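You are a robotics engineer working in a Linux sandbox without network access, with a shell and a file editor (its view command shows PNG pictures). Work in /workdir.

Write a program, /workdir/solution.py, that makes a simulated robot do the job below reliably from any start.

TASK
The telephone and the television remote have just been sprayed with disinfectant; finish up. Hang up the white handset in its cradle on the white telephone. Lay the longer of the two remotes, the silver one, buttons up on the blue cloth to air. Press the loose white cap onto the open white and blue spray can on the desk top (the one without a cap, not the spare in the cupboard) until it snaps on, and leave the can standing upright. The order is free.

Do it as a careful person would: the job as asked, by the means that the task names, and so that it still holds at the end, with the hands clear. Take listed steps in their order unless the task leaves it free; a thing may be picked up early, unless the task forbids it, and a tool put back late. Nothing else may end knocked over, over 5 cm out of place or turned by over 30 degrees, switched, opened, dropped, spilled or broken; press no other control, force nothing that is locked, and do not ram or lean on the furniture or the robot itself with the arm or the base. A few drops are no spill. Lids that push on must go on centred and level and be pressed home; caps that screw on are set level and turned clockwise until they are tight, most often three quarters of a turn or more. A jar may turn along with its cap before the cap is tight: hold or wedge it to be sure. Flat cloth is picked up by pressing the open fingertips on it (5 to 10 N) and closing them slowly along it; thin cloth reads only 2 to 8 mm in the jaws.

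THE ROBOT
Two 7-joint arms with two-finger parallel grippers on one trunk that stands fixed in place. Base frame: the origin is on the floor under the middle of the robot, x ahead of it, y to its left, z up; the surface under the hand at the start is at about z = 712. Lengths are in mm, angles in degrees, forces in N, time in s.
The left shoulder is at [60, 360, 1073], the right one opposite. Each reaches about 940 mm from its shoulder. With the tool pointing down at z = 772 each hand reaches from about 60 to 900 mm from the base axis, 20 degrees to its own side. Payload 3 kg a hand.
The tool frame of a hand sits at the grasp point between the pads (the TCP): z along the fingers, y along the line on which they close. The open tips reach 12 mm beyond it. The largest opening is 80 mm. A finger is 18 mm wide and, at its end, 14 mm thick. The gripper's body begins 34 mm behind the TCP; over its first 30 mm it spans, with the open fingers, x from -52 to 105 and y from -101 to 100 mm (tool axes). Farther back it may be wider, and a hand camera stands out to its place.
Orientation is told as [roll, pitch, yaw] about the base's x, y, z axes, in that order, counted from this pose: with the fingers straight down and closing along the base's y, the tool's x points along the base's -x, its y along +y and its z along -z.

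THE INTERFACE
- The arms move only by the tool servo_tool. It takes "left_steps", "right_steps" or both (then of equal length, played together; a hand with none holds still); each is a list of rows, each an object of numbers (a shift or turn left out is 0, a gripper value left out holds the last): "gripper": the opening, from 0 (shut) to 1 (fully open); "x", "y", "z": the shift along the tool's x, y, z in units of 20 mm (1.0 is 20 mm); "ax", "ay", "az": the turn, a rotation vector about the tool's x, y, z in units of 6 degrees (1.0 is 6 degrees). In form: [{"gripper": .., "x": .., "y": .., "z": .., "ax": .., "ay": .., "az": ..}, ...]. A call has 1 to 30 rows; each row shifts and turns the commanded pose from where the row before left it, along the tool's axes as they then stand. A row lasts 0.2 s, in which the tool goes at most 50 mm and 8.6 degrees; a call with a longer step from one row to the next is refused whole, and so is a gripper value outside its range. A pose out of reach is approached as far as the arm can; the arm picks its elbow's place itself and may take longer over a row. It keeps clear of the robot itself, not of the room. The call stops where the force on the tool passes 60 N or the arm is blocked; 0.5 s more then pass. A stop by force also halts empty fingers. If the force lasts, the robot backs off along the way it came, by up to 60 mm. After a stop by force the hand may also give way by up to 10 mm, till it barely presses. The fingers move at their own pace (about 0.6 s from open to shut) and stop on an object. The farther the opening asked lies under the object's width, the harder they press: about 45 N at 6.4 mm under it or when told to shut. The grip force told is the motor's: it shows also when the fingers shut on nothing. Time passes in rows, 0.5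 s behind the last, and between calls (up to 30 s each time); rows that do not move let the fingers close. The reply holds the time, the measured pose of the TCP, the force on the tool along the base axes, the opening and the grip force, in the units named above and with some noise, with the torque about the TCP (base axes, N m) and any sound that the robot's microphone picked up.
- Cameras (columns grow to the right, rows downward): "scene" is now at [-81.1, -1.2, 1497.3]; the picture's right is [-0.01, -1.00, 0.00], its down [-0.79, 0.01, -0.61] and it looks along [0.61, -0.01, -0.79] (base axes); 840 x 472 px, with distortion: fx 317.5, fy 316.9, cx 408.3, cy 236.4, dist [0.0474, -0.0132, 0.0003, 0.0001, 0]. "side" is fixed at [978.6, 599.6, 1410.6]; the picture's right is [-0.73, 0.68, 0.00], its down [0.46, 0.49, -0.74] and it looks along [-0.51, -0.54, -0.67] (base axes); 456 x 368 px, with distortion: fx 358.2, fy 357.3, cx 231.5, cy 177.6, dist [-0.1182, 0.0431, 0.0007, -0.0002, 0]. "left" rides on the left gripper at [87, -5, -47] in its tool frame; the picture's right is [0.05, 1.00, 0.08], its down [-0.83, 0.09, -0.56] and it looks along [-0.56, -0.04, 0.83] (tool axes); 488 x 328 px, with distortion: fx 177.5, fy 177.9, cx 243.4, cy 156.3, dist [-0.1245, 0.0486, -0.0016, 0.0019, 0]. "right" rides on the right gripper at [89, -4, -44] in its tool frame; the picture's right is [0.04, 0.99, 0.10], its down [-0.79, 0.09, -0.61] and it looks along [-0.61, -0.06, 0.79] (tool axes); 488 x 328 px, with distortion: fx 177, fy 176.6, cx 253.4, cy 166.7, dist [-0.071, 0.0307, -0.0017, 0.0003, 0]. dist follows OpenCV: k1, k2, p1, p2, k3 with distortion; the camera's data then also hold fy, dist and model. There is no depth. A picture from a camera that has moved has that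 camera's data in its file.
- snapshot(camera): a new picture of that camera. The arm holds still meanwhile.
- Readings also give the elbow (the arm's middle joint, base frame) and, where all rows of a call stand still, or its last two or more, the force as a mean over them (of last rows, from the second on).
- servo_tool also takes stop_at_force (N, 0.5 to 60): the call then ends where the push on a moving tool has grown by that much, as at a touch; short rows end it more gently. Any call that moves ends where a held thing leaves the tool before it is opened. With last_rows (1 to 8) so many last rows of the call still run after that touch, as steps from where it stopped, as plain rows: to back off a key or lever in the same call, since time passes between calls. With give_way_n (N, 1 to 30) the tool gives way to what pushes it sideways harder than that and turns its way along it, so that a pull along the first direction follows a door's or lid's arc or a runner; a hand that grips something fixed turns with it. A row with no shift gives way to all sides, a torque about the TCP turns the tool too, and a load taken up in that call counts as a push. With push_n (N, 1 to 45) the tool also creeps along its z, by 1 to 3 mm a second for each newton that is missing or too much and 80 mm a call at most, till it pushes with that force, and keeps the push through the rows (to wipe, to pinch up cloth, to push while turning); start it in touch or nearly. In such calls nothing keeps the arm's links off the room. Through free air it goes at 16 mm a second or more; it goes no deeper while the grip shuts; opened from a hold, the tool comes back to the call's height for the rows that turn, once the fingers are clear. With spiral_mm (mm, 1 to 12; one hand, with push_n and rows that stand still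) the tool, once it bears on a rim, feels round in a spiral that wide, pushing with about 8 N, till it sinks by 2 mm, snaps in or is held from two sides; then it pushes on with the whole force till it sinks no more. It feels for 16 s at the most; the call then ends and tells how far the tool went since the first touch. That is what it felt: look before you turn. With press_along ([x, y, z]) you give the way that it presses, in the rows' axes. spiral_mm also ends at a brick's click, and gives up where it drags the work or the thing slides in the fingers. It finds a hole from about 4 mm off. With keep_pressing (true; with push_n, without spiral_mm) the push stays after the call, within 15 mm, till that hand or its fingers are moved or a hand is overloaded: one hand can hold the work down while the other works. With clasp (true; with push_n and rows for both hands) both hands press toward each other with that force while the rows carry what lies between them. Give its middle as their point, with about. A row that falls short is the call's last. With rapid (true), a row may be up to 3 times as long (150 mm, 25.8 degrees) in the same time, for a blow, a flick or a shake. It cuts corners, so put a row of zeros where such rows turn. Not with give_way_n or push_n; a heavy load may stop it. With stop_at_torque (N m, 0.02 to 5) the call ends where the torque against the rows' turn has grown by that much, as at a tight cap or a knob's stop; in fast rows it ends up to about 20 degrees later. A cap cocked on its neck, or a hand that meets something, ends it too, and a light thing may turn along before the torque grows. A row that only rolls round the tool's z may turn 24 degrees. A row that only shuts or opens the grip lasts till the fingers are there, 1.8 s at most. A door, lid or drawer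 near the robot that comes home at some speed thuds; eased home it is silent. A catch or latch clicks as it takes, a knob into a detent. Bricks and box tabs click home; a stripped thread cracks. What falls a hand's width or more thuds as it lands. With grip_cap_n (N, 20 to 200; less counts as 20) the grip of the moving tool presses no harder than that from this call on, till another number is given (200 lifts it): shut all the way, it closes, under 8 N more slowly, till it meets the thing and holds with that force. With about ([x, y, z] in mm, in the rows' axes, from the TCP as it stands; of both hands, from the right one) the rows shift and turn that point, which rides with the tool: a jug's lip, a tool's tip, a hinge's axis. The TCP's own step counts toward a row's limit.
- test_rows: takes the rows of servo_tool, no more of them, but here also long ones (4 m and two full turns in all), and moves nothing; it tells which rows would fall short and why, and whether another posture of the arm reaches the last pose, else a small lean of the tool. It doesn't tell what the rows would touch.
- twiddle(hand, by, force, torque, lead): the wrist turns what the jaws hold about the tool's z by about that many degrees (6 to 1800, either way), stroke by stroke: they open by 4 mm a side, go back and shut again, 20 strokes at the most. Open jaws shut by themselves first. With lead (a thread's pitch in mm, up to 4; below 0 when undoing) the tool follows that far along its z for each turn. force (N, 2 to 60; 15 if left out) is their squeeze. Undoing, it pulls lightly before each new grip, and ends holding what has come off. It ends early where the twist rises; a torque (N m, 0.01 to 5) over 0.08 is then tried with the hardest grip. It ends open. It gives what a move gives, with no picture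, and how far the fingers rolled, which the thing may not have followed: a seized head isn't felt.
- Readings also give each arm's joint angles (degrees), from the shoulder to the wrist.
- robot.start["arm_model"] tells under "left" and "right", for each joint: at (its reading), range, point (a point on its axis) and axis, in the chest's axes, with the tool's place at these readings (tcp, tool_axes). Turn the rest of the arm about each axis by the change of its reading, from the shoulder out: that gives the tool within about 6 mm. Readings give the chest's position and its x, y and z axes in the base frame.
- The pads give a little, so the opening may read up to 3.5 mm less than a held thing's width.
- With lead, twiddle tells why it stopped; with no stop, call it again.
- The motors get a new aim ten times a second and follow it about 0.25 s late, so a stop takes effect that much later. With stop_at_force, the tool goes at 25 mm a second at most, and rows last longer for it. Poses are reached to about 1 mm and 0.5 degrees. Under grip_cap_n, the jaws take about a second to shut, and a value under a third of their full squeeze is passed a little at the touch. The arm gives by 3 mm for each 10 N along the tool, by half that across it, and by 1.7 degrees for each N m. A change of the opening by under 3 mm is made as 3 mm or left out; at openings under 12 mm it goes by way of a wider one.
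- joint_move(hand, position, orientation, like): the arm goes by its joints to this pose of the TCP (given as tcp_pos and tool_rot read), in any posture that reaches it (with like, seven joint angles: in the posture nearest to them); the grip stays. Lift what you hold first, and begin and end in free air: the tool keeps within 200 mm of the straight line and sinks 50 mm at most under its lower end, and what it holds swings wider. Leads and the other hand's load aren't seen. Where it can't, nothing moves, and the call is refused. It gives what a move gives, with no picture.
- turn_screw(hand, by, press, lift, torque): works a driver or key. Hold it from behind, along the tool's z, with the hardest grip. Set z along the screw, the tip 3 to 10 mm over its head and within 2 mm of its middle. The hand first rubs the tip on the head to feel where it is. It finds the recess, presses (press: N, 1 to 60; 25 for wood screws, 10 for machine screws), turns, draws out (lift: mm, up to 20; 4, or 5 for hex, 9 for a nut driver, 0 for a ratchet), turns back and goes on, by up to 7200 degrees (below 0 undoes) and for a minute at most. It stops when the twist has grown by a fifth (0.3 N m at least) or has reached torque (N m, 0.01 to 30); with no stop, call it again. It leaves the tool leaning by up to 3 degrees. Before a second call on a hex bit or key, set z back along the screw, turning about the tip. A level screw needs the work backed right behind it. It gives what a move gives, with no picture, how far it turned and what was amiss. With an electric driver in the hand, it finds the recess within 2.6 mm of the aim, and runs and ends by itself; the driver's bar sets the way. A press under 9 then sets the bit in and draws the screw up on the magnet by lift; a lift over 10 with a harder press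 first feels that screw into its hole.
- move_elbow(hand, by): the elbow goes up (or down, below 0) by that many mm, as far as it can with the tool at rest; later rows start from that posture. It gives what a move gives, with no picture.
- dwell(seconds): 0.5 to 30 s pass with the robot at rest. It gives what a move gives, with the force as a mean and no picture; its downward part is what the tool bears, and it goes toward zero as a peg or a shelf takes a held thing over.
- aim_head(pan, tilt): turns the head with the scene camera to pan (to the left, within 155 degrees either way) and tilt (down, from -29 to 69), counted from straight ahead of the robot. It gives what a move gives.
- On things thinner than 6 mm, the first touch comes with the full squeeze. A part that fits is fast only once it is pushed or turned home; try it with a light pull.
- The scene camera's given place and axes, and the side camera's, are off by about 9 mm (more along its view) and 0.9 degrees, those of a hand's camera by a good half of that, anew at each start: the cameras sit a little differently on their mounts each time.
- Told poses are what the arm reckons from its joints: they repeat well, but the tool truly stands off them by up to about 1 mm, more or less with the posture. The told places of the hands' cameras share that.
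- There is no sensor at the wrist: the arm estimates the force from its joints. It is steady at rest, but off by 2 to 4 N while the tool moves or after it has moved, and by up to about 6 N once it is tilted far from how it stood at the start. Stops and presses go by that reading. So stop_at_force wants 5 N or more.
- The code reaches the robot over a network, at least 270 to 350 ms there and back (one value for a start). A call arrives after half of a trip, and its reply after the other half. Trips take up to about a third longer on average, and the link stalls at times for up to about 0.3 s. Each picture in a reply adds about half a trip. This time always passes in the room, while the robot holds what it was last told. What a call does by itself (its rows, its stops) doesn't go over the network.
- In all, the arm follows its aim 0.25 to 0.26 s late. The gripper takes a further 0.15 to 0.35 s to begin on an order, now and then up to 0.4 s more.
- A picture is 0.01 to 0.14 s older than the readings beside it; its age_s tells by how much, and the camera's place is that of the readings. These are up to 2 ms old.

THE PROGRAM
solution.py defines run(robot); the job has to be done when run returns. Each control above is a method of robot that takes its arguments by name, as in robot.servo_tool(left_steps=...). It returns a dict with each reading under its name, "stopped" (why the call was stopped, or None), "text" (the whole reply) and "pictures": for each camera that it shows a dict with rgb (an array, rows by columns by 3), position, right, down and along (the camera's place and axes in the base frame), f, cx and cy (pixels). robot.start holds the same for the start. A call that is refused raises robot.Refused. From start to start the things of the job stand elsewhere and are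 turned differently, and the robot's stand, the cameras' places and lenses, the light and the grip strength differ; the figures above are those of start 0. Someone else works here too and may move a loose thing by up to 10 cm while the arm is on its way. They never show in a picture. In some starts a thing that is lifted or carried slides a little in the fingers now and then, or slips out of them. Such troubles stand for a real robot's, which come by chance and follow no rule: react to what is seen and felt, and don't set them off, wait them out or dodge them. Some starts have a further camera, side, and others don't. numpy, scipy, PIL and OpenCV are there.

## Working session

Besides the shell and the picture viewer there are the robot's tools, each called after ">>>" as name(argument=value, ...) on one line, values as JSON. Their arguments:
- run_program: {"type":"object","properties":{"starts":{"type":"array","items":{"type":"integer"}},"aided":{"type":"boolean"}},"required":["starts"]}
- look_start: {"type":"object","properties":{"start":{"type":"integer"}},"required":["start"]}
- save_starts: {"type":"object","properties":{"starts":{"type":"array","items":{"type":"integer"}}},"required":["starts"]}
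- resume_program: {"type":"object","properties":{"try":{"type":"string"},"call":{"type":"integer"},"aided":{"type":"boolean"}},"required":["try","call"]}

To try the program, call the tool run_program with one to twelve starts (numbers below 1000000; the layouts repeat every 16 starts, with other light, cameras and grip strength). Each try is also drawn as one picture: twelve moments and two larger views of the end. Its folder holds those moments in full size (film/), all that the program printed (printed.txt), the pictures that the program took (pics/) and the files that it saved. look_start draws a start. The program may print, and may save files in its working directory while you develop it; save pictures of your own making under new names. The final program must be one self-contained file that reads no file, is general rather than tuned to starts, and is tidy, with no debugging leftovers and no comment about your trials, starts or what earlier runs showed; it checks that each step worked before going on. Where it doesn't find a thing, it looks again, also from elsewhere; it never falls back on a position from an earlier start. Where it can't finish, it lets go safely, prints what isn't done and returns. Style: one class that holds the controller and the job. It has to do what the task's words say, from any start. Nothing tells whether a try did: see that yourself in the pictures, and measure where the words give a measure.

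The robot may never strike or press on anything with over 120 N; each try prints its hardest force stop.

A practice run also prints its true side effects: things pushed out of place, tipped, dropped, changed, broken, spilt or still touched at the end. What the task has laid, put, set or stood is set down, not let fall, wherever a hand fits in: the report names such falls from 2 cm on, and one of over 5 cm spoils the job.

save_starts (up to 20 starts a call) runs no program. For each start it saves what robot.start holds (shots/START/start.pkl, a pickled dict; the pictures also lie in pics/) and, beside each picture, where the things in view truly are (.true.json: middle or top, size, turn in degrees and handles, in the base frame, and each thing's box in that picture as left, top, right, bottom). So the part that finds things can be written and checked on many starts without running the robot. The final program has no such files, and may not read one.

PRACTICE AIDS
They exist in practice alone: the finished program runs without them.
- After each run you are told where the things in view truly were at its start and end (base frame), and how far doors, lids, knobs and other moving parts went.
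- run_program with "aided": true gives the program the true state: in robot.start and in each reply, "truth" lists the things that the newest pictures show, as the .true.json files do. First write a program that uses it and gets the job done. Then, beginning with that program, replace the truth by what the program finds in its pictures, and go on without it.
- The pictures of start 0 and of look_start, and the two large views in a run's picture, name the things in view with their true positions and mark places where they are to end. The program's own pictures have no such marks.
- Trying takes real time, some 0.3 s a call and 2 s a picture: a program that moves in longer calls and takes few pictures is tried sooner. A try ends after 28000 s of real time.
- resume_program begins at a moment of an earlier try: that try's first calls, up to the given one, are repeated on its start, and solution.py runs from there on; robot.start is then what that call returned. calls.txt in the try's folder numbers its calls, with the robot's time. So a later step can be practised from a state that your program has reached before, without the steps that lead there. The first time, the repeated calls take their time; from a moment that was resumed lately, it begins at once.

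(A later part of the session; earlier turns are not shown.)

>>> run_program(starts=[1,2,3,4,5,6,8,9,11,12,14,15], aided=true)

```text
start 1: the program ran to its end; ended at 83 s after 48 calls; force stops 0; side effects: tv remote lies mostly off the cloth; picture: runs/008_start1/film.png
truly, at the start (base frame, mm): telephone handset middle [639.0, 123.0, 708.0], turned 134.0 degrees; telephone cradle top [647.0, 380.0, 719.0], turned -86.0 degrees; television remote middle [390.0, -123.0, 698.0], turned -11.0 degrees; blue screen cloth middle [380.0, 214.0, 691.0], its own corners [[448.0, 292.0, 691.0], [305.0, 282.0, 690.0], [316.0, 140.0, 690.0], [456.0, 151.0, 690.0]], 100% lying open; disinfectant spray can middle [586.0, -31.0, 766.0], turned -129.0 degrees; disinfectant spray button middle [586.0, -31.0, 853.0], slid to -0.0 (shut 0.0, open 2.0); telephone redial key middle [603.0, 316.0, 721.0], slid to -0.0 (shut 0.0, open 2.0); telephone flash key middle [605.0, 286.0, 721.0], slid to -0.0 (shut 0.0, open 2.0); telephone star key middle [629.0, 322.0, 721.0], slid to -0.0 (shut 0.0, open 2.0); telephone number zero key middle [630.0, 303.0, 721.0], slid to -0.0 (shut 0.0, open 2.0); coiled handset cord middle [623.0, 273.0, 721.0]; telephone hash key middle [632.0, 284.0, 721.0], slid to -0.0 (shut 0.0, open 2.0); telephone number seven key middle [648.0, 323.0, 721.0], slid to -0.0 (shut 0.0, open 2.0); telephone number eight key middle [649.0, 304.0, 721.0], slid to -0.0 (shut 0.0, open 2.0); telephone number nine key middle [650.0, 285.0, 721.0], slid to -0.0 (shut 0.0, open 2.0); telephone number four key middle [666.0, 324.0, 721.0], slid to -0.0 (shut 0.0, open 2.0)
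truly, at the end (base frame, mm): telephone handset middle [639.0, 123.0, 708.0], turned 134.0 degrees; telephone cradle top [647.0, 380.0, 719.0], turned -86.0 degrees; television remote middle [390.0, -123.0, 698.0], turned -11.0 degrees; blue screen cloth middle [380.0, 214.0, 691.0], its own corners [[448.0, 292.0, 691.0], [305.0, 282.0, 690.0], [316.0, 140.0, 690.0], [456.0, 151.0, 690.0]], 100% lying open; disinfectant spray can middle [586.0, -31.0, 766.0], turned -129.0 degrees; stereo power button middle [445.0, 728.0, 771.0], slid to -0.0 (shut 0.0, open 2.0); black cleaner cap middle [471.0, -349.0, 841.0], turned 179.0 degrees; stereo source button middle [474.0, 730.0, 771.0], slid to -0.0 (shut 0.0, open 2.0); stereo tuning knob middle [456.0, 782.0, 780.0], turned to 0.0 degrees (shut 0.0, open 270.0)
truly, parts that move: disinfectant spray button slides from 0 (shut) to 2 (open) mm: -0 at the start, -0 to -0 on the way, -0 at the end; telephone redial key slides from 0 (shut) to 2 (open) mm: -0 at the start, -0 to -0 on the way, -0 at the end; telephone flash key slides from 0 (shut) to 2 (open) mm: -0 at the start, -0 to -0 on the way, -0 at the end; telephone star key slides from 0 (shut) to 2 (open) mm: -0 at the start, -0 to -0 on the way, -0 at the end; telephone number zero key slides from 0 (shut) to 2 (open) mm: -0 at the start, -0 to -0 on the way, -0 at the end; telephone hash key slides from 0 (shut) to 2 (open) mm: -0 at the start, -0 to -0 on the way, -0 at the end; telephone number seven key slides from 0 (shut) to 2 (open) mm: -0 at the start, -0 to -0 on the way, -0 at the end; telephone number eight key slides from 0 (shut) to 2 (open) mm: -0 at the start, -0 to -0 on the way, -0 at the end

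start 2: the program ran to its end; ended at 88 s after 48 calls; force stops 0; side effects: tv remote lies mostly off the cloth; picture: runs/008_start2/film.png
truly, at the start (base frame, mm): telephone handset middle [930.0, 152.0, 801.0], turned -15.0 degrees; telephone cradle top [692.0, 112.0, 811.0], turned -89.0 degrees; television remote middle [369.0, -447.0, 788.0], turned -159.0 degrees; blue screen cloth middle [385.0, -58.0, 779.0], its own corners [[465.0, 26.0, 780.0], [306.0, 22.0, 779.0], [309.0, -136.0, 779.0], [467.0, -133.0, 779.0]], 100% lying open; disinfectant spray can middle [722.0, -347.0, 863.0], turned -108.0 degrees; stereo tuning knob middle [504.0, 572.0, 880.0], turned to 0.0 degrees (shut 0.0, open 270.0); stereo power button middle [488.0, 512.0, 869.0], slid to -0.0 (shut 0.0, open 2.0); stereo source button middle [521.0, 513.0, 869.0], slid to -0.0 (shut 0.0, open 2.0); disinfectant spray button middle [722.0, -347.0, 960.0], slid to -0.0 (shut 0.0, open 3.0); stereo disc lid middle [625.0, 527.0, 870.0], turned to -0.0 degrees (shut 0.0, open 100.0); music disc middle [624.0, 536.0, 860.0], turned -149.0 degrees; green fogger cap middle [448.0, -231.0, 913.0], turned -139.0 degrees; stereo middle [626.0, 543.0, 940.0], turned 1.0 degrees; black cleaner cap middle [453.0, -691.0, 948.0], turned 176.0 degrees; stereo play button middle [728.0, 516.0, 869.0], slid to -0.0 (shut 0.0, open 2.0); stereo back button middle [729.0, 487.0, 869.0], slid to -0.0 (shut 0.0, open 2.0)
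truly, at the end (base frame, mm): telephone handset middle [930.0, 152.0, 801.0], turned -15.0 degrees; telephone cradle top [692.0, 112.0, 811.0], turned -89.0 degrees; television remote middle [369.0, -447.0, 788.0], turned -159.0 degrees; blue screen cloth middle [385.0, -58.0, 779.0], its own corners [[465.0, 26.0, 780.0], [306.0, 22.0, 779.0], [309.0, -136.0, 779.0], [467.0, -133.0, 779.0]], 100% lying open; disinfectant spray can middle [722.0, -347.0, 863.0], turned -108.0 degrees; black cleaner cap middle [453.0, -691.0, 948.0], turned 176.0 degrees; stereo tuning knob middle [504.0, 572.0, 880.0], turned to 0.0 degrees (shut 0.0, open 270.0); stereo power button middle [488.0, 512.0, 869.0], slid to -0.0 (shut 0.0, open 2.0); black screen cleaner can middle [453.0, -691.0, 855.0], turned 176.0 degrees; stereo source button middle [521.0, 513.0, 869.0], slid to -0.0 (shut 0.0, open 2.0); television remote power button middle [290.0, -491.0, 801.0], slid to -0.0 (shut 0.0, open 1.0); television remote volume up button middle [313.0, -481.0, 801.0], slid to -0.0 (shut 0.0, open 1.0); television remote volume down button middle [331.0, -474.0, 801.0], slid to -0.0 (shut 0.0, open 1.0); television remote mute button middle [281.0, -468.0, 801.0], slid to -0.0 (shut 0.0, open 1.0); television remote channel up button middle [304.0, -460.0, 801.0], slid to -0.0 (shut 0.0, open 1.0); television remote channel down button middle [323.0, -453.0, 801.0], slid to -0.0 (shut 0.0, open 1.0)
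truly, parts that move: stereo tuning knob turns from 0 (shut) to 270 (open) degrees: 0 at the start, 0 to 0 on the way, 0 at the end; stereo power button slides from 0 (shut) to 2 (open) mm: -0 at the start, -0 to -0 on the way, -0 at the end; stereo source button slides from 0 (shut) to 2 (open) mm: -0 at the start, -0 to -0 on the way, -0 at the end; disinfectant spray button slides from 0 (shut) to 3 (open) mm: -0 at the start, -0 to -0 on the way, -0 at the end; stereo disc lid turns from 0 (shut) to 100 (open) degrees: -0 at the start, -0 to -0 on the way, -0 at the end; stereo play button slides from 0 (shut) to 2 (open) mm: -0 at the start, -0 to -0 on the way, -0 at the end; stereo back button slides from 0 (shut) to 2 (open) mm: -0 at the start, -0 to -0 on the way, -0 at the end; television remote last channel button slides from 0 (shut) to 1 (open) mm: -0 at the start, -0 to -0 on the way, -0 at the end

start 3: the program ran to its end; ended at 83 s after 48 calls; force stops 0; side effects: tv remote lies mostly off the cloth; picture: runs/008_start3/film.png
truly, at the start (base frame, mm): telephone handset middle [767.0, -162.0, 734.0], turned -104.0 degrees; telephone cradle top [668.0, 325.0, 745.0], turned -89.0 degrees; television remote middle [371.0, -177.0, 724.0], turned -162.0 degrees; blue screen cloth middle [384.0, 165.0, 716.0], its own corners [[458.0, 243.0, 716.0], [310.0, 239.0, 716.0], [314.0, 93.0, 716.0], [460.0, 96.0, 715.0]], 100% lying open; disinfectant spray can middle [582.0, -136.0, 794.0], turned -20.0 degrees; disinfectant spray button middle [582.0, -136.0, 884.0], slid to -0.0 (shut 0.0, open 2.0); black cleaner cap middle [450.0, -421.0, 872.0], turned 176.0 degrees; green fogger cap middle [453.0, 22.0, 840.0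], turned -128.0 degrees; television remote last channel button middle [425.0, -159.0, 736.0], slid to -0.0 (shut 0.0, open 1.0); television remote number zero button middle [405.0, -166.0, 736.0], slid to -0.0 (shut 0.0, open 1.0); television remote number seven button middle [392.0, -184.0, 736.0], slid to -0.0 (shut 0.0, open 1.0); television remote number eight button middle [388.0, -171.0, 736.0], slid to -0.0 (shut 0.0, open 1.0); television remote number nine button middle [384.0, -159.0, 736.0], slid to -0.0 (shut 0.0, open 1.0); order sheet middle [601.0, -319.0, 713.0], its own corners [[699.0, -180.0, 713.0], [492.0, -189.0, 713.0], [503.0, -457.0, 713.0], [711.0, -448.0, 713.0]], 100% lying open; television remote number four button middle [375.0, -190.0, 736.0], slid to -0.0 (shut 0.0, open 1.0); card case lid middle [452.0, -313.0, 722.0], turned to -0.0 degrees (shut 0.0, open 115.0)
truly, at the end (base frame, mm): telephone handset middle [767.0, -162.0, 734.0], turned -104.0 degrees; telephone cradle top [668.0, 325.0, 745.0], turned -89.0 degrees; television remote middle [371.0, -177.0, 724.0], turned -162.0 degrees; blue screen cloth middle [384.0, 165.0, 716.0], its own corners [[458.0, 243.0, 716.0], [310.0, 239.0, 716.0], [314.0, 93.0, 716.0], [460.0, 96.0, 715.0]], 100% lying open; disinfectant spray can middle [582.0, -136.0, 794.0], turned -20.0 degrees; black cleaner cap middle [450.0, -421.0, 872.0], turned 176.0 degrees; black screen cleaner can middle [450.0, -421.0, 786.0], turned 176.0 degrees; second binder clip lever middle [492.0, -632.0, 735.0], turned to -0.0 degrees (shut 0.0, open 38.0)
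truly, parts that move: disinfectant spray button slides from 0 (shut) to 2 (open) mm: -0 at the start, -0 to -0 on the way, -0 at the end; television remote last channel button slides from 0 (shut) to 1 (open) mm: -0 at the start, -0 to -0 on the way, -0 at the end; television remote number zero button slides from 0 (shut) to 1 (open) mm: -0 at the start, -0 to -0 on the way, -0 at the end; television remote number seven button slides from 0 (shut) to 1 (open) mm: -0 at the start, -0 to -0 on the way, -0 at the end; television remote number eight button slides from 0 (shut) to 1 (open) mm: -0 at the start, -0 to -0 on the way, -0 at the end; television remote number nine button slides from 0 (shut) to 1 (open) mm: -0 at the start, -0 to -0 on the way, -0 at the end; television remote number four button slides from 0 (shut) to 1 (open) mm: -0 at the start, -0 to -0 on the way, -0 at the end; card case lid turns from 0 (shut) to 115 (open) degrees: -0 at the start, -0 to -0 on the way, -0 at the end

start 4: the program ran to its end; ended at 83 s after 48 calls; force stops 0; side effects: tv remote lies mostly off the cloth; picture: runs/008_start4/film.png
truly, at the start (base frame, mm): telephone handset middle [877.0, -158.0, 815.0], turned -151.0 degrees; telephone cradle top [798.0, 206.0, 828.0], turned -85.0 degrees; television remote middle [479.0, -511.0, 804.0], turned 87.0 degrees; blue screen cloth middle [500.0, 15.0, 796.0], its own corners [[576.0, 104.0, 796.0], [416.0, 90.0, 795.0], [429.0, -69.0, 795.0], [588.0, -55.0, 795.0]], 100% lying open; disinfectant spray can middle [667.0, -313.0, 880.0], turned -82.0 degrees; disinfectant spray button middle [667.0, -313.0, 978.0], slid to -0.0 (shut 0.0, open 3.0); green fogger cap middle [579.0,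 -147.0, 931.0], turned -170.0 degrees; black cleaner cap middle [612.0, -616.0, 965.0], turned 180.0 degrees; green fogger can middle [579.0, -147.0, 861.0], turned -170.0 degrees; white spray cap middle [453.0, -143.0, 816.0], turned -161.0 degrees; television remote mute button middle [496.0, -422.0, 817.0], slid to -0.0 (shut 0.0, open 1.0); television remote channel up button middle [493.0, -447.0, 817.0], slid to -0.0 (shut 0.0, open 1.0); television remote power button middle [471.0, -420.0, 817.0], slid to -0.0 (shut 0.0, open 1.0); television remote volume up button middle [470.0, -445.0, 817.0], slid to -0.0 (shut 0.0, open 1.0); television remote channel down button middle [492.0, -466.0, 817.0], slid to -0.0 (shut 0.0, open 1.0); television remote volume down button middle [469.0, -465.0, 817.0], slid to -0.0 (shut 0.0, open 1.0)
truly, at the end (base frame, mm): telephone handset middle [877.0, -158.0, 815.0], turned -151.0 degrees; telephone cradle top [798.0, 206.0, 828.0], turned -85.0 degrees; television remote middle [479.0, -511.0, 804.0], turned 87.0 degrees; blue screen cloth middle [500.0, 15.0, 796.0], its own corners [[576.0, 104.0, 796.0], [416.0, 90.0, 795.0], [429.0, -69.0, 795.0], [588.0, -55.0, 795.0]], 100% lying open; disinfectant spray can middle [667.0, -313.0, 880.0], turned -82.0 degrees; black cleaner cap middle [612.0, -616.0, 965.0], turned 180.0 degrees; television remote volume down button middle [469.0, -465.0, 817.0], slid to -0.0 (shut 0.0, open 1.0); television remote volume up button middle [470.0, -445.0, 817.0], slid to -0.0 (shut 0.0, open 1.0); black screen cleaner can middle [612.0, -616.0, 872.0], turned 180.0 degrees
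truly, parts that move: disinfectant spray button slides from 0 (shut) to 3 (open) mm: -0 at the start, -0 to -0 on the way, -0 at the end; television remote mute button slides from 0 (shut) to 1 (open) mm: -0 at the start, -0 to -0 on the way, -0 at the end; television remote channel up button slides from 0 (shut) to 1 (open) mm: -0 at the start, -0 to -0 on the way, -0 at the end; television remote power button slides from 0 (shut) to 1 (open) mm: -0 at the start, -0 to -0 on the way, -0 at the end; television remote volume up button slides from 0 (shut) to 1 (open) mm: -0 at the start, -0 to -0 on the way, -0 at the end; television remote channel down button slides from 0 (shut) to 1 (open) mm: -0 at the start, -0 to -0 on the way, -0 at the end; television remote volume down button slides from 0 (shut) to 1 (open) mm: -0 at the start, -0 to -0 on the way, -0 at the end; stereo power button slides from 0 (shut) to 2 (open) mm: -0 at the start, -0 to -0 on the way, -0 at the end

start 5: the program ran to its end; ended at 89 s after 48 calls; force stops 0; side effects: tv remote lies mostly off the cloth; picture: runs/008_start5/film.png
truly, at the start (base frame, mm): telephone handset middle [493.0, 81.0, 720.0], turned 10.0 degrees; telephone cradle top [618.0, 307.0, 731.0], turned -85.0 degrees; television remote middle [348.0, -213.0, 710.0], turned -178.0 degrees; blue screen cloth middle [351.0, 135.0, 703.0], its own corners [[419.0, 215.0, 703.0], [275.0, 203.0, 702.0], [288.0, 60.0, 702.0], [430.0, 73.0, 702.0]], 100% lying open; disinfectant spray can middle [660.0, -11.0, 778.0], turned -111.0 degrees; disinfectant spray button middle [660.0, -11.0, 866.0], slid to -0.0 (shut 0.0, open 2.0); green fogger cap middle [413.0, -10.0, 823.0], turned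 179.0 degrees; telephone flash key middle [578.0, 212.0, 732.0], slid to -0.0 (shut 0.0, open 2.0); telephone redial key middle [575.0, 242.0, 732.0], slid to -0.0 (shut 0.0, open 2.0); telephone number zero key middle [603.0, 229.0, 732.0], slid to -0.0 (shut 0.0, open 2.0); telephone hash key middle [604.0, 210.0, 732.0], slid to -0.0 (shut 0.0, open 2.0); telephone star key middle [601.0, 248.0, 732.0], slid to -0.0 (shut 0.0, open 2.0); telephone number eight key middle [621.0, 230.0, 732.0], slid to -0.0 (shut 0.0, open 2.0); telephone number nine key middle [623.0, 211.0, 732.0], slid to -0.0 (shut 0.0, open 2.0); telephone number seven key middle [620.0, 249.0, 732.0], slid to -0.0 (shut 0.0, open 2.0); green fogger can middle [413.0, -10.0, 761.0], turned 179.0 degrees
truly, at the end (base frame, mm): telephone handset middle [493.0, 81.0, 720.0], turned 10.0 degrees; telephone cradle top [618.0, 307.0, 731.0], turned -85.0 degrees; television remote middle [348.0, -213.0, 710.0], turned -178.0 degrees; blue screen cloth middle [351.0, 135.0, 703.0], its own corners [[419.0, 215.0, 703.0], [275.0, 203.0, 702.0], [288.0, 60.0, 702.0], [430.0, 73.0, 702.0]], 100% lying open; disinfectant spray can middle [660.0, -11.0, 778.0], turned -111.0 degrees; black cleaner cap middle [451.0, -431.0, 854.0], turned 180.0 degrees; stereo power button middle [409.0, 655.0, 783.0], slid to -0.0 (shut 0.0, open 2.0); stereo tuning knob middle [420.0, 709.0, 793.0], turned to 0.0 degrees (shut 0.0, open 270.0); stereo source button middle [439.0, 657.0, 783.0], slid to -0.0 (shut 0.0, open 2.0); stereo disc lid middle [532.0, 676.0, 784.0], turned to -0.0 degrees (shut 0.0, open 100.0); music disc middle [531.0, 684.0, 775.0], turned -145.0 degrees; black screen cleaner can middle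 [451.0, -431.0, 771.0], turned 180.0 degrees
truly, parts that move: disinfectant spray button slides from 0 (shut) to 2 (open) mm: -0 at the start, -0 to -0 on the way, -0 at the end; telephone flash key slides from 0 (shut) to 2 (open) mm: -0 at the start, -0 to -0 on the way, -0 at the end; telephone redial key slides from 0 (shut) to 2 (open) mm: -0 at the start, -0 to -0 on the way, -0 at the end; telephone number zero key slides from 0 (shut) to 2 (open) mm: -0 at the start, -0 to -0 on the way, -0 at the end; telephone hash key slides from 0 (shut) to 2 (open) mm: -0 at the start, -0 to -0 on the way, -0 at the end; telephone star key slides from 0 (shut) to 2 (open) mm: -0 at the start, -0 to -0 on the way, -0 at the end; telephone number eight key slides from 0 (shut) to 2 (open) mm: -0 at the start, -0 to -0 on the way, -0 at the end; telephone number nine key slides from 0 (shut) to 2 (open) mm: -0 at the start, -0 to -0 on the way, -0 at the end

start 6: the program ran to its end; ended at 84 s after 48 calls; force stops 0; side effects: tv remote lies mostly off the cloth; picture: runs/008_start6/film.png
truly, at the start (base frame, mm): telephone handset middle [815.0, 66.0, 804.0], turned -119.0 degrees; telephone cradle top [906.0, 279.0, 817.0], turned -92.0 degrees; television remote middle [562.0, -265.0, 793.0], turned -170.0 degrees; blue screen cloth middle [588.0, 122.0, 785.0], its own corners [[672.0, 203.0, 783.0], [513.0, 207.0, 784.0], [509.0, 47.0, 784.0], [668.0, 43.0, 784.0]], 99% lying open; disinfectant spray can middle [898.0, -63.0, 869.0], turned 120.0 degrees; green fogger cap middle [653.0, -51.0, 919.0], turned -178.0 degrees; coiled handset cord middle [691.0, 213.0, 794.0]; green fogger can middle [653.0, -51.0, 849.0],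 turned -178.0 degrees; television remote number nine button middle [579.0, -248.0, 806.0], slid to -0.0 (shut 0.0, open 1.0); television remote number six button middle [560.0, -251.0, 806.0], slid to -0.0 (shut 0.0, open 1.0); stereo remote back button middle [547.0, -151.0, 803.0], slid to -0.0 (shut 0.0, open 1.0); television remote number zero button middle [601.0, -258.0, 806.0], slid to -0.0 (shut 0.0, open 1.0); television remote number eight button middle [582.0, -262.0, 806.0], slid to -0.0 (shut 0.0, open 1.0); television remote last channel button middle [624.0, -254.0, 806.0], slid to -0.0 (shut 0.0, open 1.0); television remote number three button middle [540.0, -255.0, 806.0], slid to -0.0 (shut 0.0, open 1.0); television remote number five button middle [562.0, -265.0, 806.0], slid to -0.0 (shut 0.0, open 1.0)
truly, at the end (base frame, mm): telephone handset middle [815.0, 66.0, 804.0], turned -119.0 degrees; telephone cradle top [906.0, 279.0, 817.0], turned -92.0 degrees; television remote middle [562.0, -265.0, 793.0], turned -170.0 degrees; blue screen cloth middle [588.0, 122.0, 785.0], its own corners [[672.0, 203.0, 783.0], [513.0, 207.0, 784.0], [509.0, 47.0, 784.0], [668.0, 43.0, 784.0]], 99% lying open; disinfectant spray can middle [898.0, -63.0, 869.0], turned 120.0 degrees; black cleaner cap middle [629.0, -518.0, 954.0], turned 173.0 degrees; black screen cleaner can middle [629.0, -518.0, 861.0], turned 173.0 degrees; keyboard tick key middle [375.0, -683.0, 711.0], slid to -0.0 (shut 0.0, open 4.0); keyboard tab key middle [354.0, -687.0, 710.0], slid to -0.0 (shut 0.0, open 4.0); keyboard caps key middle [334.0, -688.0, 709.0], slid to -0.0 (shut 0.0, open 4.0); keyboard esc key middle [400.0, -685.0, 713.0], slid to -0.0 (shut 0.0,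 open 4.0)
truly, parts that move: television remote number nine button slides from 0 (shut) to 1 (open) mm: -0 at the start, -0 to -0 on the way, -0 at the end; television remote number six button slides from 0 (shut) to 1 (open) mm: -0 at the start, -0 to -0 on the way, -0 at the end; stereo remote back button slides from 0 (shut) to 1 (open) mm: -0 at the start, -0 to -0 on the way, -0 at the end; television remote number zero button slides from 0 (shut) to 1 (open) mm: -0 at the start, -0 to -0 on the way, -0 at the end; television remote number eight button slides from 0 (shut) to 1 (open) mm: -0 at the start, -0 to -0 on the way, -0 at the end; television remote last channel button slides from 0 (shut) to 1 (open) mm: -0 at the start, -0 to -0 on the way, -0 at the end; television remote number three button slides from 0 (shut) to 1 (open) mm: -0 at the start, -0 to -0 on the way, -0 at the end; television remote number five button slides from 0 (shut) to 1 (open) mm: -0 at the start, -0 to -0 on the way, -0 at the end

start 8: the program ran to its end; ended at 81 s after 48 calls; force stops 0; side effects: tv remote lies mostly off the cloth; picture: runs/008_start8/film.png
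truly, at the start (base frame, mm): telephone handset middle [840.0, -147.0, 826.0], turned 166.0 degrees; telephone cradle top [898.0, 290.0, 838.0], turned -91.0 degrees; television remote middle [548.0, -255.0, 814.0], turned -159.0 degrees; blue screen cloth middle [573.0, 124.0, 806.0], its own corners [[659.0, 207.0, 806.0], [494.0, 209.0, 805.0], [492.0, 45.0, 805.0], [655.0, 43.0, 805.0]], 100% lying open; disinfectant spray can middle [725.0, -180.0, 892.0], turned -172.0 degrees; disinfectant spray button middle [725.0, -180.0, 993.0], slid to -0.0 (shut 0.0, open 3.0); black cleaner cap middle [623.0, -535.0, 980.0], turned 174.0 degrees; television remote volume down button middle [508.0, -282.0, 828.0], slid to -0.0 (shut 0.0, open 2.0); television remote volume up button middle [489.0, -289.0, 828.0], slid to -0.0 (shut 0.0, open 2.0); television remote number one button middle [534.0, -276.0, 828.0], slid to -0.0 (shut 0.0, open 2.0); television remote power button middle [465.0, -299.0, 828.0], slid to -0.0 (shut 0.0, open 2.0); television remote number two button middle [528.0, -262.0, 828.0], slid to -0.0 (shut 0.0, open 2.0); television remote channel down button middle [500.0, -260.0, 828.0], slid to -0.0 (shut 0.0, open 2.0); television remote channel up button middle [481.0, -267.0, 828.0], slid to -0.0 (shut 0.0, open 2.0); television remote number four button middle [553.0, -269.0, 828.0], slid to -0.0 (shut 0.0, open 2.0); television remote number three button middle [523.0, -248.0, 828.0], slid to -0.0 (shut 0.0, open 2.0)
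truly, at the end (base frame, mm): telephone handset middle [840.0, -147.0, 826.0], turned 166.0 degrees; telephone cradle top [898.0, 290.0, 838.0], turned -91.0 degrees; television remote middle [548.0, -255.0, 814.0], turned -159.0 degrees; blue screen cloth middle [573.0, 124.0, 806.0], its own corners [[659.0, 207.0, 806.0], [494.0, 209.0, 805.0], [492.0, 45.0, 805.0], [655.0, 43.0, 805.0]], 100% lying open; disinfectant spray can middle [725.0, -180.0, 892.0], turned -172.0 degrees; black cleaner cap middle [623.0, -535.0, 980.0], turned 174.0 degrees; black screen cleaner can middle [623.0, -535.0, 884.0], turned 174.0 degrees; keyboard tick key middle [363.0, -709.0, 730.0], slid to -0.0 (shut 0.0, open 4.0); keyboard tab key middle [342.0, -713.0, 729.0], slid to -0.0 (shut 0.0, open 4.0); keyboard esc key middle [390.0, -710.0, 732.0], slid to -0.0 (shut 0.0, open 4.0); keyboard caps key middle [322.0, -714.0, 727.0], slid to -0.0 (shut 0.0, open 4.0); keyboard one key middle [362.0, -729.0, 730.0], slid to -0.0 (shut 0.0, open 4.0); keyboard shift key middle [301.0, -718.0, 726.0], slid to -0.0 (shut 0.0, open 4.0); keyboard control key middle [281.0, -706.0, 724.0], slid to -0.0 (shut 0.0, open 4.0); keyboard q key middle [341.0, -738.0, 729.0], slid to -0.0 (shut 0.0, open 4.0); keyboard a key middle [320.0, -742.0, 727.0], slid to -0.0 (shut 0.0, open 4.0)
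truly, parts that move: disinfectant spray button slides from 0 (shut) to 3 (open) mm: -0 at the start, -0 to -0 on the way, -0 at the end; television remote volume down button slides from 0 (shut) to 2 (open) mm: -0 at the start, -0 to -0 on the way, -0 at the end; television remote volume up button slides from 0 (shut) to 2 (open) mm: -0 at the start, -0 to -0 on the way, -0 at the end; television remote number one button slides from 0 (shut) to 2 (open) mm: -0 at the start, -0 to -0 on the way, -0 at the end; television remote power button slides from 0 (shut) to 2 (open) mm: -0 at the start, -0 to -0 on the way, -0 at the end; television remote number two button slides from 0 (shut) to 2 (open) mm: -0 at the start, -0 to -0 on the way, -0 at the end; television remote channel down button slides from 0 (shut) to 2 (open) mm: -0 at the start, -0 to -0 on the way, -0 at the end; television remote channel up button slides from 0 (shut) to 2 (open) mm: -0 at the start, -0 to -0 on the way, -0 at the end

start 9: the program ran to its end; ended at 90 s after 48 calls; force stops 0; side effects: tv remote lies mostly off the cloth; picture: runs/008_start9/film.png
truly, at the start (base frame, mm): telephone handset middle [810.0, -53.0, 792.0], turned 134.0 degrees; telephone cradle top [868.0, 236.0, 805.0], turned -93.0 degrees; television remote middle [511.0, -287.0, 781.0], turned -1.0 degrees; blue screen cloth middle [553.0, 87.0, 773.0], its own corners [[638.0, 164.0, 773.0], [480.0, 171.0, 773.0], [473.0, 15.0, 773.0], [630.0, 8.0, 772.0]], 100% lying open; disinfectant spray can middle [920.0, -298.0, 856.0], turned 90.0 degrees; black cleaner cap middle [582.0, -544.0, 940.0], turned 172.0 degrees; green fogger cap middle [604.0, -83.0, 906.0], turned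 166.0 degrees; television remote number nine button middle [491.0, -301.0, 794.0], slid to -0.0 (shut 0.0, open 1.0); television remote number six button middle [511.0, -301.0, 794.0], slid to -0.0 (shut 0.0, open 1.0); television remote number eight button middle [492.0, -287.0, 794.0], slid to -0.0 (shut 0.0, open 1.0); television remote number five button middle [511.0, -287.0, 794.0], slid to -0.0 (shut 0.0, open 1.0); television remote number three button middle [530.0, -301.0, 794.0], slid to -0.0 (shut 0.0, open 1.0); television remote number zero button middle [472.0, -286.0, 794.0], slid to -0.0 (shut 0.0, open 1.0); television remote number two button middle [531.0, -287.0, 794.0], slid to -0.0 (shut 0.0, open 1.0); television remote number seven button middle [492.0, -272.0, 794.0], slid to -0.0 (shut 0.0, open 1.0); television remote number four button middle [511.0, -273.0, 794.0], slid to -0.0 (shut 0.0, open 1.0)
truly, at the end (base frame, mm): telephone handset middle [810.0, -53.0, 792.0], turned 134.0 degrees; telephone cradle top [868.0, 236.0, 805.0], turned -93.0 degrees; television remote middle [511.0, -287.0, 781.0], turned -1.0 degrees; blue screen cloth middle [553.0, 87.0, 773.0], its own corners [[638.0, 164.0, 773.0], [480.0, 171.0, 773.0], [473.0, 15.0, 773.0], [630.0, 8.0, 772.0]], 100% lying open; disinfectant spray can middle [920.0, -298.0, 856.0], turned 90.0 degrees; black cleaner cap middle [582.0, -544.0, 940.0], turned 172.0 degrees; black screen cleaner can middle [582.0, -544.0, 848.0], turned 172.0 degrees
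truly, parts that move: television remote number nine button slides from 0 (shut) to 1 (open) mm: -0 at the start, -0 to -0 on the way, -0 at the end; television remote number six button slides from 0 (shut) to 1 (open) mm: -0 at the start, -0 to -0 on the way, -0 at the end; television remote number eight button slides from 0 (shut) to 1 (open) mm: -0 at the start, -0 to -0 on the way, -0 at the end; television remote number five button slides from 0 (shut) to 1 (open) mm: -0 at the start, -0 to -0 on the way, -0 at the end; television remote number three button slides from 0 (shut) to 1 (open) mm: -0 at the start, -0 to -0 on the way, -0 at the end; television remote number zero button slides from 0 (shut) to 1 (open) mm: -0 at the start, -0 to -0 on the way, -0 at the end; television remote number two button slides from 0 (shut) to 1 (open) mm: -0 at the start, -0 to -0 on the way, -0 at the end; television remote number seven button slides from 0 (shut) to 1 (open) mm: -0 at the start, -0 to -0 on the way, -0 at the end

start 11: the program ran to its end; ended at 87 s after 48 calls; force stops 0; side effects: tv remote lies mostly off the cloth; picture: runs/008_start11/film.png
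truly, at the start (base frame, mm): telephone handset middle [756.0, -56.0, 740.0], turned 106.0 degrees; telephone cradle top [759.0, 191.0, 751.0], turned -96.0 degrees; television remote middle [353.0, -327.0, 730.0], turned 74.0 degrees; blue screen cloth middle [457.0, 66.0, 722.0], its own corners [[540.0, 135.0, 722.0], [392.0, 148.0, 721.0], [378.0, 2.0, 721.0], [525.0, -12.0, 721.0]], 100% lying open; disinfectant spray can middle [787.0, -194.0, 800.0], turned -42.0 degrees; green fogger cap middle [514.0, -89.0, 846.0], turned -145.0 degrees; telephone flash key middle [701.0, 102.0, 753.0], slid to -0.0 (shut 0.0, open 2.0); telephone hash key middle [727.0, 95.0, 753.0], slid to -0.0 (shut 0.0, open 2.0); telephone star key middle [731.0, 134.0, 753.0], slid to -0.0 (shut 0.0, open 2.0); telephone number nine key middle [747.0, 93.0, 753.0], slid to -0.0 (shut 0.0, open 2.0); telephone number seven key middle [750.0, 132.0, 753.0], slid to -0.0 (shut 0.0, open 2.0); coiled handset cord middle [751.0, 92.0, 751.0]; telephone number six key middle [766.0, 91.0, 753.0], slid to -0.0 (shut 0.0, open 2.0); telephone number four key middle [770.0, 130.0, 753.0], slid to -0.0 (shut 0.0, open 2.0); telephone middle [752.0, 147.0, 739.0], turned -96.0 degrees; telephone number two key middle [787.0, 109.0, 753.0], slid to -0.0 (shut 0.0, open 2.0)
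truly, at the end (base frame, mm): telephone handset middle [756.0, -56.0, 740.0], turned 106.0 degrees; telephone cradle top [759.0, 191.0, 751.0], turned -96.0 degrees; television remote middle [353.0, -327.0, 730.0], turned 74.0 degrees; blue screen cloth middle [457.0, 66.0, 722.0], its own corners [[540.0, 135.0, 722.0], [392.0, 148.0, 721.0], [378.0, 2.0, 721.0], [525.0, -12.0, 721.0]], 100% lying open; disinfectant spray can middle [787.0, -194.0, 800.0], turned -42.0 degrees; black cleaner cap middle [454.0, -527.0, 878.0], turned 169.0 degrees; black screen cleaner can middle [454.0, -527.0, 792.0], turned 169.0 degrees
truly, parts that move: telephone flash key slides from 0 (shut) to 2 (open) mm: -0 at the start, -0 to -0 on the way, -0 at the end; telephone hash key slides from 0 (shut) to 2 (open) mm: -0 at the start, -0 to -0 on the way, -0 at the end; telephone star key slides from 0 (shut) to 2 (open) mm: -0 at the start, -0 to -0 on the way, -0 at the end; telephone number nine key slides from 0 (shut) to 2 (open) mm: -0 at the start, -0 to -0 on the way, -0 at the end; telephone number seven key slides from 0 (shut) to 2 (open) mm: -0 at the start, -0 to -0 on the way, -0 at the end; telephone number six key slides from 0 (shut) to 2 (open) mm: -0 at the start, -0 to -0 on the way, -0 at the end; telephone number four key slides from 0 (shut) to 2 (open) mm: -0 at the start, -0 to -0 on the way, -0 at the end; telephone number two key slides from 0 (shut) to 2 (open) mm: -0 at the start, -0 to -0 on the way, -0 at the end

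start 12: the program ran to its end; ended at 83 s after 48 calls; force stops 0; side effects: tv remote lies mostly off the cloth; picture: runs/008_start12/film.png
truly, at the start (base frame, mm): telephone handset middle [843.0, 89.0, 799.0], turned 128.0 degrees; telephone cradle top [944.0, 336.0, 812.0], turned -95.0 degrees; television remote middle [555.0, -198.0, 788.0], turned 180.0 degrees; blue screen cloth middle [619.0, 196.0, 780.0], its own corners [[708.0, 271.0, 780.0], [548.0, 284.0, 779.0], [536.0, 125.0, 779.0], [694.0, 113.0, 779.0]], 100% lying open; disinfectant spray can middle [892.0, -122.0, 864.0], turned 79.0 degrees; black cleaner cap middle [626.0, -445.0, 949.0], turned 170.0 degrees; television remote volume down button middle [510.0, -209.0, 801.0], slid to -0.0 (shut 0.0, open 1.0); television remote volume up button middle [490.0, -209.0, 801.0], slid to -0.0 (shut 0.0, open 1.0); television remote channel down button middle [510.0, -186.0, 801.0], slid to -0.0 (shut 0.0, open 1.0); television remote channel up button middle [491.0, -186.0, 801.0], slid to -0.0 (shut 0.0, open 1.0); television remote number one button middle [535.0, -212.0, 801.0], slid to -0.0 (shut 0.0, open 1.0); television remote number two button middle [535.0, -198.0, 801.0], slid to -0.0 (shut 0.0, open 1.0); television remote number three button middle [536.0, -183.0, 801.0], slid to -0.0 (shut 0.0, open 1.0); television remote power button middle [465.0, -210.0, 801.0], slid to -0.0 (shut 0.0, open 1.0); television remote mute button middle [466.0, -185.0, 801.0], slid to -0.0 (shut 0.0, open 1.0); television remote number four button middle [555.0, -212.0, 801.0], slid to -0.0 (shut 0.0, open 1.0)
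truly, at the end (base frame, mm): telephone handset middle [843.0, 89.0, 799.0], turned 128.0 degrees; telephone cradle top [944.0, 336.0, 812.0], turned -95.0 degrees; television remote middle [555.0, -198.0, 788.0], turned 180.0 degrees; blue screen cloth middle [619.0, 196.0, 780.0], its own corners [[708.0, 271.0, 780.0], [548.0, 284.0, 779.0], [536.0, 125.0, 779.0], [694.0, 113.0, 779.0]], 100% lying open; disinfectant spray can middle [892.0, -122.0, 864.0], turned 79.0 degrees; black cleaner cap middle [626.0, -445.0, 949.0], turned 170.0 degrees; keyboard tick key middle [363.0, -597.0, 707.0], slid to -0.0 (shut 0.0, open 4.0); keyboard one key middle [361.0, -617.0, 707.0], slid to -0.0 (shut 0.0, open 4.0); keyboard tab key middle [343.0, -599.0, 705.0], slid to -0.0 (shut 0.0, open 4.0); keyboard q key middle [340.0, -624.0, 705.0], slid to -0.0 (shut 0.0, open 4.0); keyboard esc key middle [389.0, -600.0, 708.0], slid to -0.0 (shut 0.0, open 4.0); keyboard two key middle [358.0, -636.0, 707.0], slid to -0.0 (shut 0.0, open 4.0); keyboard caps key middle [323.0, -599.0, 704.0], slid to -0.0 (shut 0.0, open 4.0); keyboard f one key middle [384.0, -640.0, 708.0], slid to -0.0 (shut 0.0, open 4.0); keyboard w key middle [337.0, -644.0, 705.0], slid to -0.0 (shut 0.0, open 4.0); keyboard a key middle [319.0, -626.0, 704.0], slid to -0.0 (shut 0.0, open 4.0)
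truly, parts that move: television remote volume down button slides from 0 (shut) to 1 (open) mm: -0 at the start, -0 to -0 on the way, -0 at the end; television remote volume up button slides from 0 (shut) to 1 (open) mm: -0 at the start, -0 to -0 on the way, -0 at the end; television remote channel down button slides from 0 (shut) to 1 (open) mm: -0 at the start, -0 to -0 on the way, -0 at the end; television remote channel up button slides from 0 (shut) to 1 (open) mm: -0 at the start, -0 to -0 on the way, -0 at the end; television remote number one button slides from 0 (shut) to 1 (open) mm: -0 at the start, -0 to -0 on the way, -0 at the end; television remote number two button slides from 0 (shut) to 1 (open) mm: -0 at the start, -0 to -0 on the way, -0 at the end; television remote number three button slides from 0 (shut) to 1 (open) mm: -0 at the start, -0 to -0 on the way, -0 at the end; television remote power button slides from 0 (shut) to 1 (open) mm: -0 at the start, -0 to -0 on the way, -0 at the end

start 14: the program ran to its end; ended at 86 s after 48 calls; force stops 0; side effects: tv remote lies mostly off the cloth; picture: runs/008_start14/film.png
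truly, at the start (base frame, mm): telephone handset middle [774.0, 58.0, 819.0], turned 0.0 degrees; telephone cradle top [906.0, 370.0, 832.0], turned -89.0 degrees; television remote middle [579.0, -312.0, 808.0], turned 83.0 degrees; blue screen cloth middle [597.0, 194.0, 800.0], its own corners [[677.0, 280.0, 800.0], [516.0, 274.0, 799.0], [521.0, 114.0, 799.0], [681.0, 120.0, 799.0]], 100% lying open; disinfectant spray can middle [900.0, 7.0, 884.0], turned -96.0 degrees; green fogger cap middle [664.0, 31.0, 935.0], turned -112.0 degrees; black cleaner cap middle [674.0, -446.0, 970.0], turned 176.0 degrees; television remote power button middle [577.0, -220.0, 821.0], slid to -0.0 (shut 0.0, open 1.0); television remote volume up button middle [575.0, -246.0, 821.0], slid to -0.0 (shut 0.0, open 1.0); television remote volume down button middle [572.0, -265.0, 821.0], slid to -0.0 (shut 0.0, open 1.0); television remote channel up button middle [598.0, -248.0, 821.0], slid to -0.0 (shut 0.0, open 1.0); television remote channel down button middle [595.0, -268.0, 821.0], slid to -0.0 (shut 0.0, open 1.0); television remote number four button middle [564.0, -310.0, 821.0], slid to -0.0 (shut 0.0, open 1.0); white spray cap middle [555.0, 50.0, 820.0], turned 174.0 degrees; television remote number seven button middle [562.0, -330.0, 821.0], slid to -0.0 (shut 0.0, open 1.0); stereo remote back button middle [575.0, -71.0, 818.0], slid to -0.0 (shut 0.0, open 1.0)
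truly, at the end (base frame, mm): telephone handset middle [774.0, 58.0, 819.0], turned 0.0 degrees; telephone cradle top [906.0, 370.0, 832.0], turned -89.0 degrees; television remote middle [579.0, -312.0, 808.0], turned 83.0 degrees; blue screen cloth middle [597.0, 194.0, 800.0], its own corners [[677.0, 280.0, 800.0], [516.0, 274.0, 799.0], [521.0, 114.0, 799.0], [681.0, 120.0, 799.0]], 100% lying open; disinfectant spray can middle [900.0, 7.0, 884.0], turned -96.0 degrees; black cleaner cap middle [674.0, -446.0, 970.0], turned 176.0 degrees; keyboard control key middle [348.0, -628.0, 721.0], slid to -0.0 (shut 0.0, open 4.0); keyboard shift key middle [368.0, -638.0, 722.0], slid to -0.0 (shut 0.0, open 4.0); keyboard caps key middle [388.0, -633.0, 723.0], slid to -0.0 (shut 0.0, open 4.0); keyboard fn key middle [348.0, -652.0, 721.0], slid to -0.0 (shut 0.0, open 4.0); keyboard tab key middle [408.0, -631.0, 725.0], slid to -0.0 (shut 0.0, open 4.0); keyboard a key middle [388.0, -661.0, 723.0], slid to -0.0 (shut 0.0, open 4.0); keyboard z key middle [368.0, -670.0, 722.0], slid to -0.0 (shut 0.0, open 4.0); keyboard tick key middle [428.0, -627.0, 726.0], slid to -0.0 (shut 0.0, open 4.0); keyboard q key middle [408.0, -656.0, 725.0], slid to -0.0 (shut 0.0, open 4.0); keyboard alt key middle [348.0, -677.0, 721.0], slid to -0.0 (shut 0.0, open 4.0)
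truly, parts that move: television remote power button slides from 0 (shut) to 1 (open) mm: -0 at the start, -0 to -0 on the way, -0 at the end; television remote volume up button slides from 0 (shut) to 1 (open) mm: -0 at the start, -0 to -0 on the way, -0 at the end; television remote volume down button slides from 0 (shut) to 1 (open) mm: -0 at the start, -0 to -0 on the way, -0 at the end; television remote channel up button slides from 0 (shut) to 1 (open) mm: -0 at the start, -0 to -0 on the way, -0 at the end; television remote channel down button slides from 0 (shut) to 1 (open) mm: -0 at the start, -0 to -0 on the way, -0 at the end; television remote number four button slides from 0 (shut) to 1 (open) mm: -0 at the start, -0 to -0 on the way, -0 at the end; television remote number seven button slides from 0 (shut) to 1 (open) mm: -0 at the start, -0 to -0 on the way, -0 at the end; stereo remote back button slides from 0 (shut) to 1 (open) mm: -0 at the start, -0 to -0 on the way, -0 at the end

start 15: the program ran to its end; ended at 86 s after 48 calls; force stops 0; side effects: tv remote lies mostly off the cloth; picture: runs/008_start15/film.png
truly, at the start (base frame, mm): telephone handset middle [590.0, -100.0, 710.0], turned 0.0 degrees; telephone cradle top [687.0, 234.0, 721.0], turned -92.0 degrees; television remote middle [360.0, -238.0, 700.0], turned -173.0 degrees; blue screen cloth middle [403.0, 96.0, 693.0], its own corners [[480.0, 167.0, 693.0], [336.0, 172.0, 692.0], [332.0, 30.0, 692.0], [473.0, 25.0, 692.0]], 100% lying open; disinfectant spray can middle [691.0, -72.0, 768.0], turned 81.0 degrees; disinfectant spray button middle [691.0, -72.0, 855.0], slid to -0.0 (shut 0.0, open 2.0); black cleaner cap middle [434.0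, -474.0, 843.0], turned 173.0 degrees; order sheet middle [585.0, -384.0, 690.0], its own corners [[686.0, -255.0, 690.0], [485.0, -254.0, 690.0], [484.0, -513.0, 690.0], [685.0, -514.0, 690.0]], 100% lying open; green fogger cap middle [457.0, -60.0, 813.0], turned 179.0 degrees; telephone redial key middle [637.0, 174.0, 722.0], slid to -0.0 (shut 0.0, open 2.0); telephone star key middle [663.0, 177.0, 722.0], slid to -0.0 (shut 0.0, open 2.0); telephone number seven key middle [682.0, 177.0, 722.0], slid to -0.0 (shut 0.0, open 2.0); black screen cleaner can middle [434.0, -474.0, 761.0], turned 173.0 degrees; telephone number zero key middle [663.0, 158.0, 722.0], slid to -0.0 (shut 0.0, open 2.0); card case lid middle [442.0, -370.0, 699.0], turned to -0.0 degrees (shut 0.0, open 115.0); telephone number four key middle [701.0, 176.0, 722.0], slid to -0.0 (shut 0.0, open 2.0)
truly, at the end (base frame, mm): telephone handset middle [590.0, -100.0, 710.0], turned 0.0 degrees; telephone cradle top [687.0, 234.0, 721.0], turned -92.0 degrees; television remote middle [360.0, -238.0, 700.0], turned -173.0 degrees; blue screen cloth middle [403.0, 96.0, 693.0], its own corners [[480.0, 167.0, 693.0], [336.0, 172.0, 692.0], [332.0, 30.0, 692.0], [473.0, 25.0, 692.0]], 100% lying open; disinfectant spray can middle [691.0, -72.0, 768.0], turned 81.0 degrees; black cleaner cap middle [434.0, -474.0, 843.0], turned 173.0 degrees; black screen cleaner can middle [434.0, -474.0, 761.0], turned 173.0 degrees; stereo source button middle [553.0, 600.0, 773.0], slid to -0.0 (shut 0.0, open 2.0)
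truly, parts that move: disinfectant spray button slides from 0 (shut) to 2 (open) mm: -0 at the start, -0 to -0 on the way, -0 at the end; telephone redial key slides from 0 (shut) to 2 (open) mm: -0 at the start, -0 to -0 on the way, -0 at the end; telephone star key slides from 0 (shut) to 2 (open) mm: -0 at the start, -0 to -0 on the way, -0 at the end; telephone number seven key slides from 0 (shut) to 2 (open) mm: -0 at the start, -0 to -0 on the way, -0 at the end; telephone number zero key slides from 0 (shut) to 2 (open) mm: -0 at the start, -0 to -0 on the way, -0 at the end; card case lid turns from 0 (shut) to 115 (open) degrees: -0 at the start, -0 to -0 on the way, -0 at the end; telephone number four key slides from 0 (shut) to 2 (open) mm: -0 at the start, -0 to -0 on the way, -0 at the end; left mouse button slides from 0 (shut) to 1 (open) mm: -0 at the start, -0 to -0 on the way, -0 at the end
```

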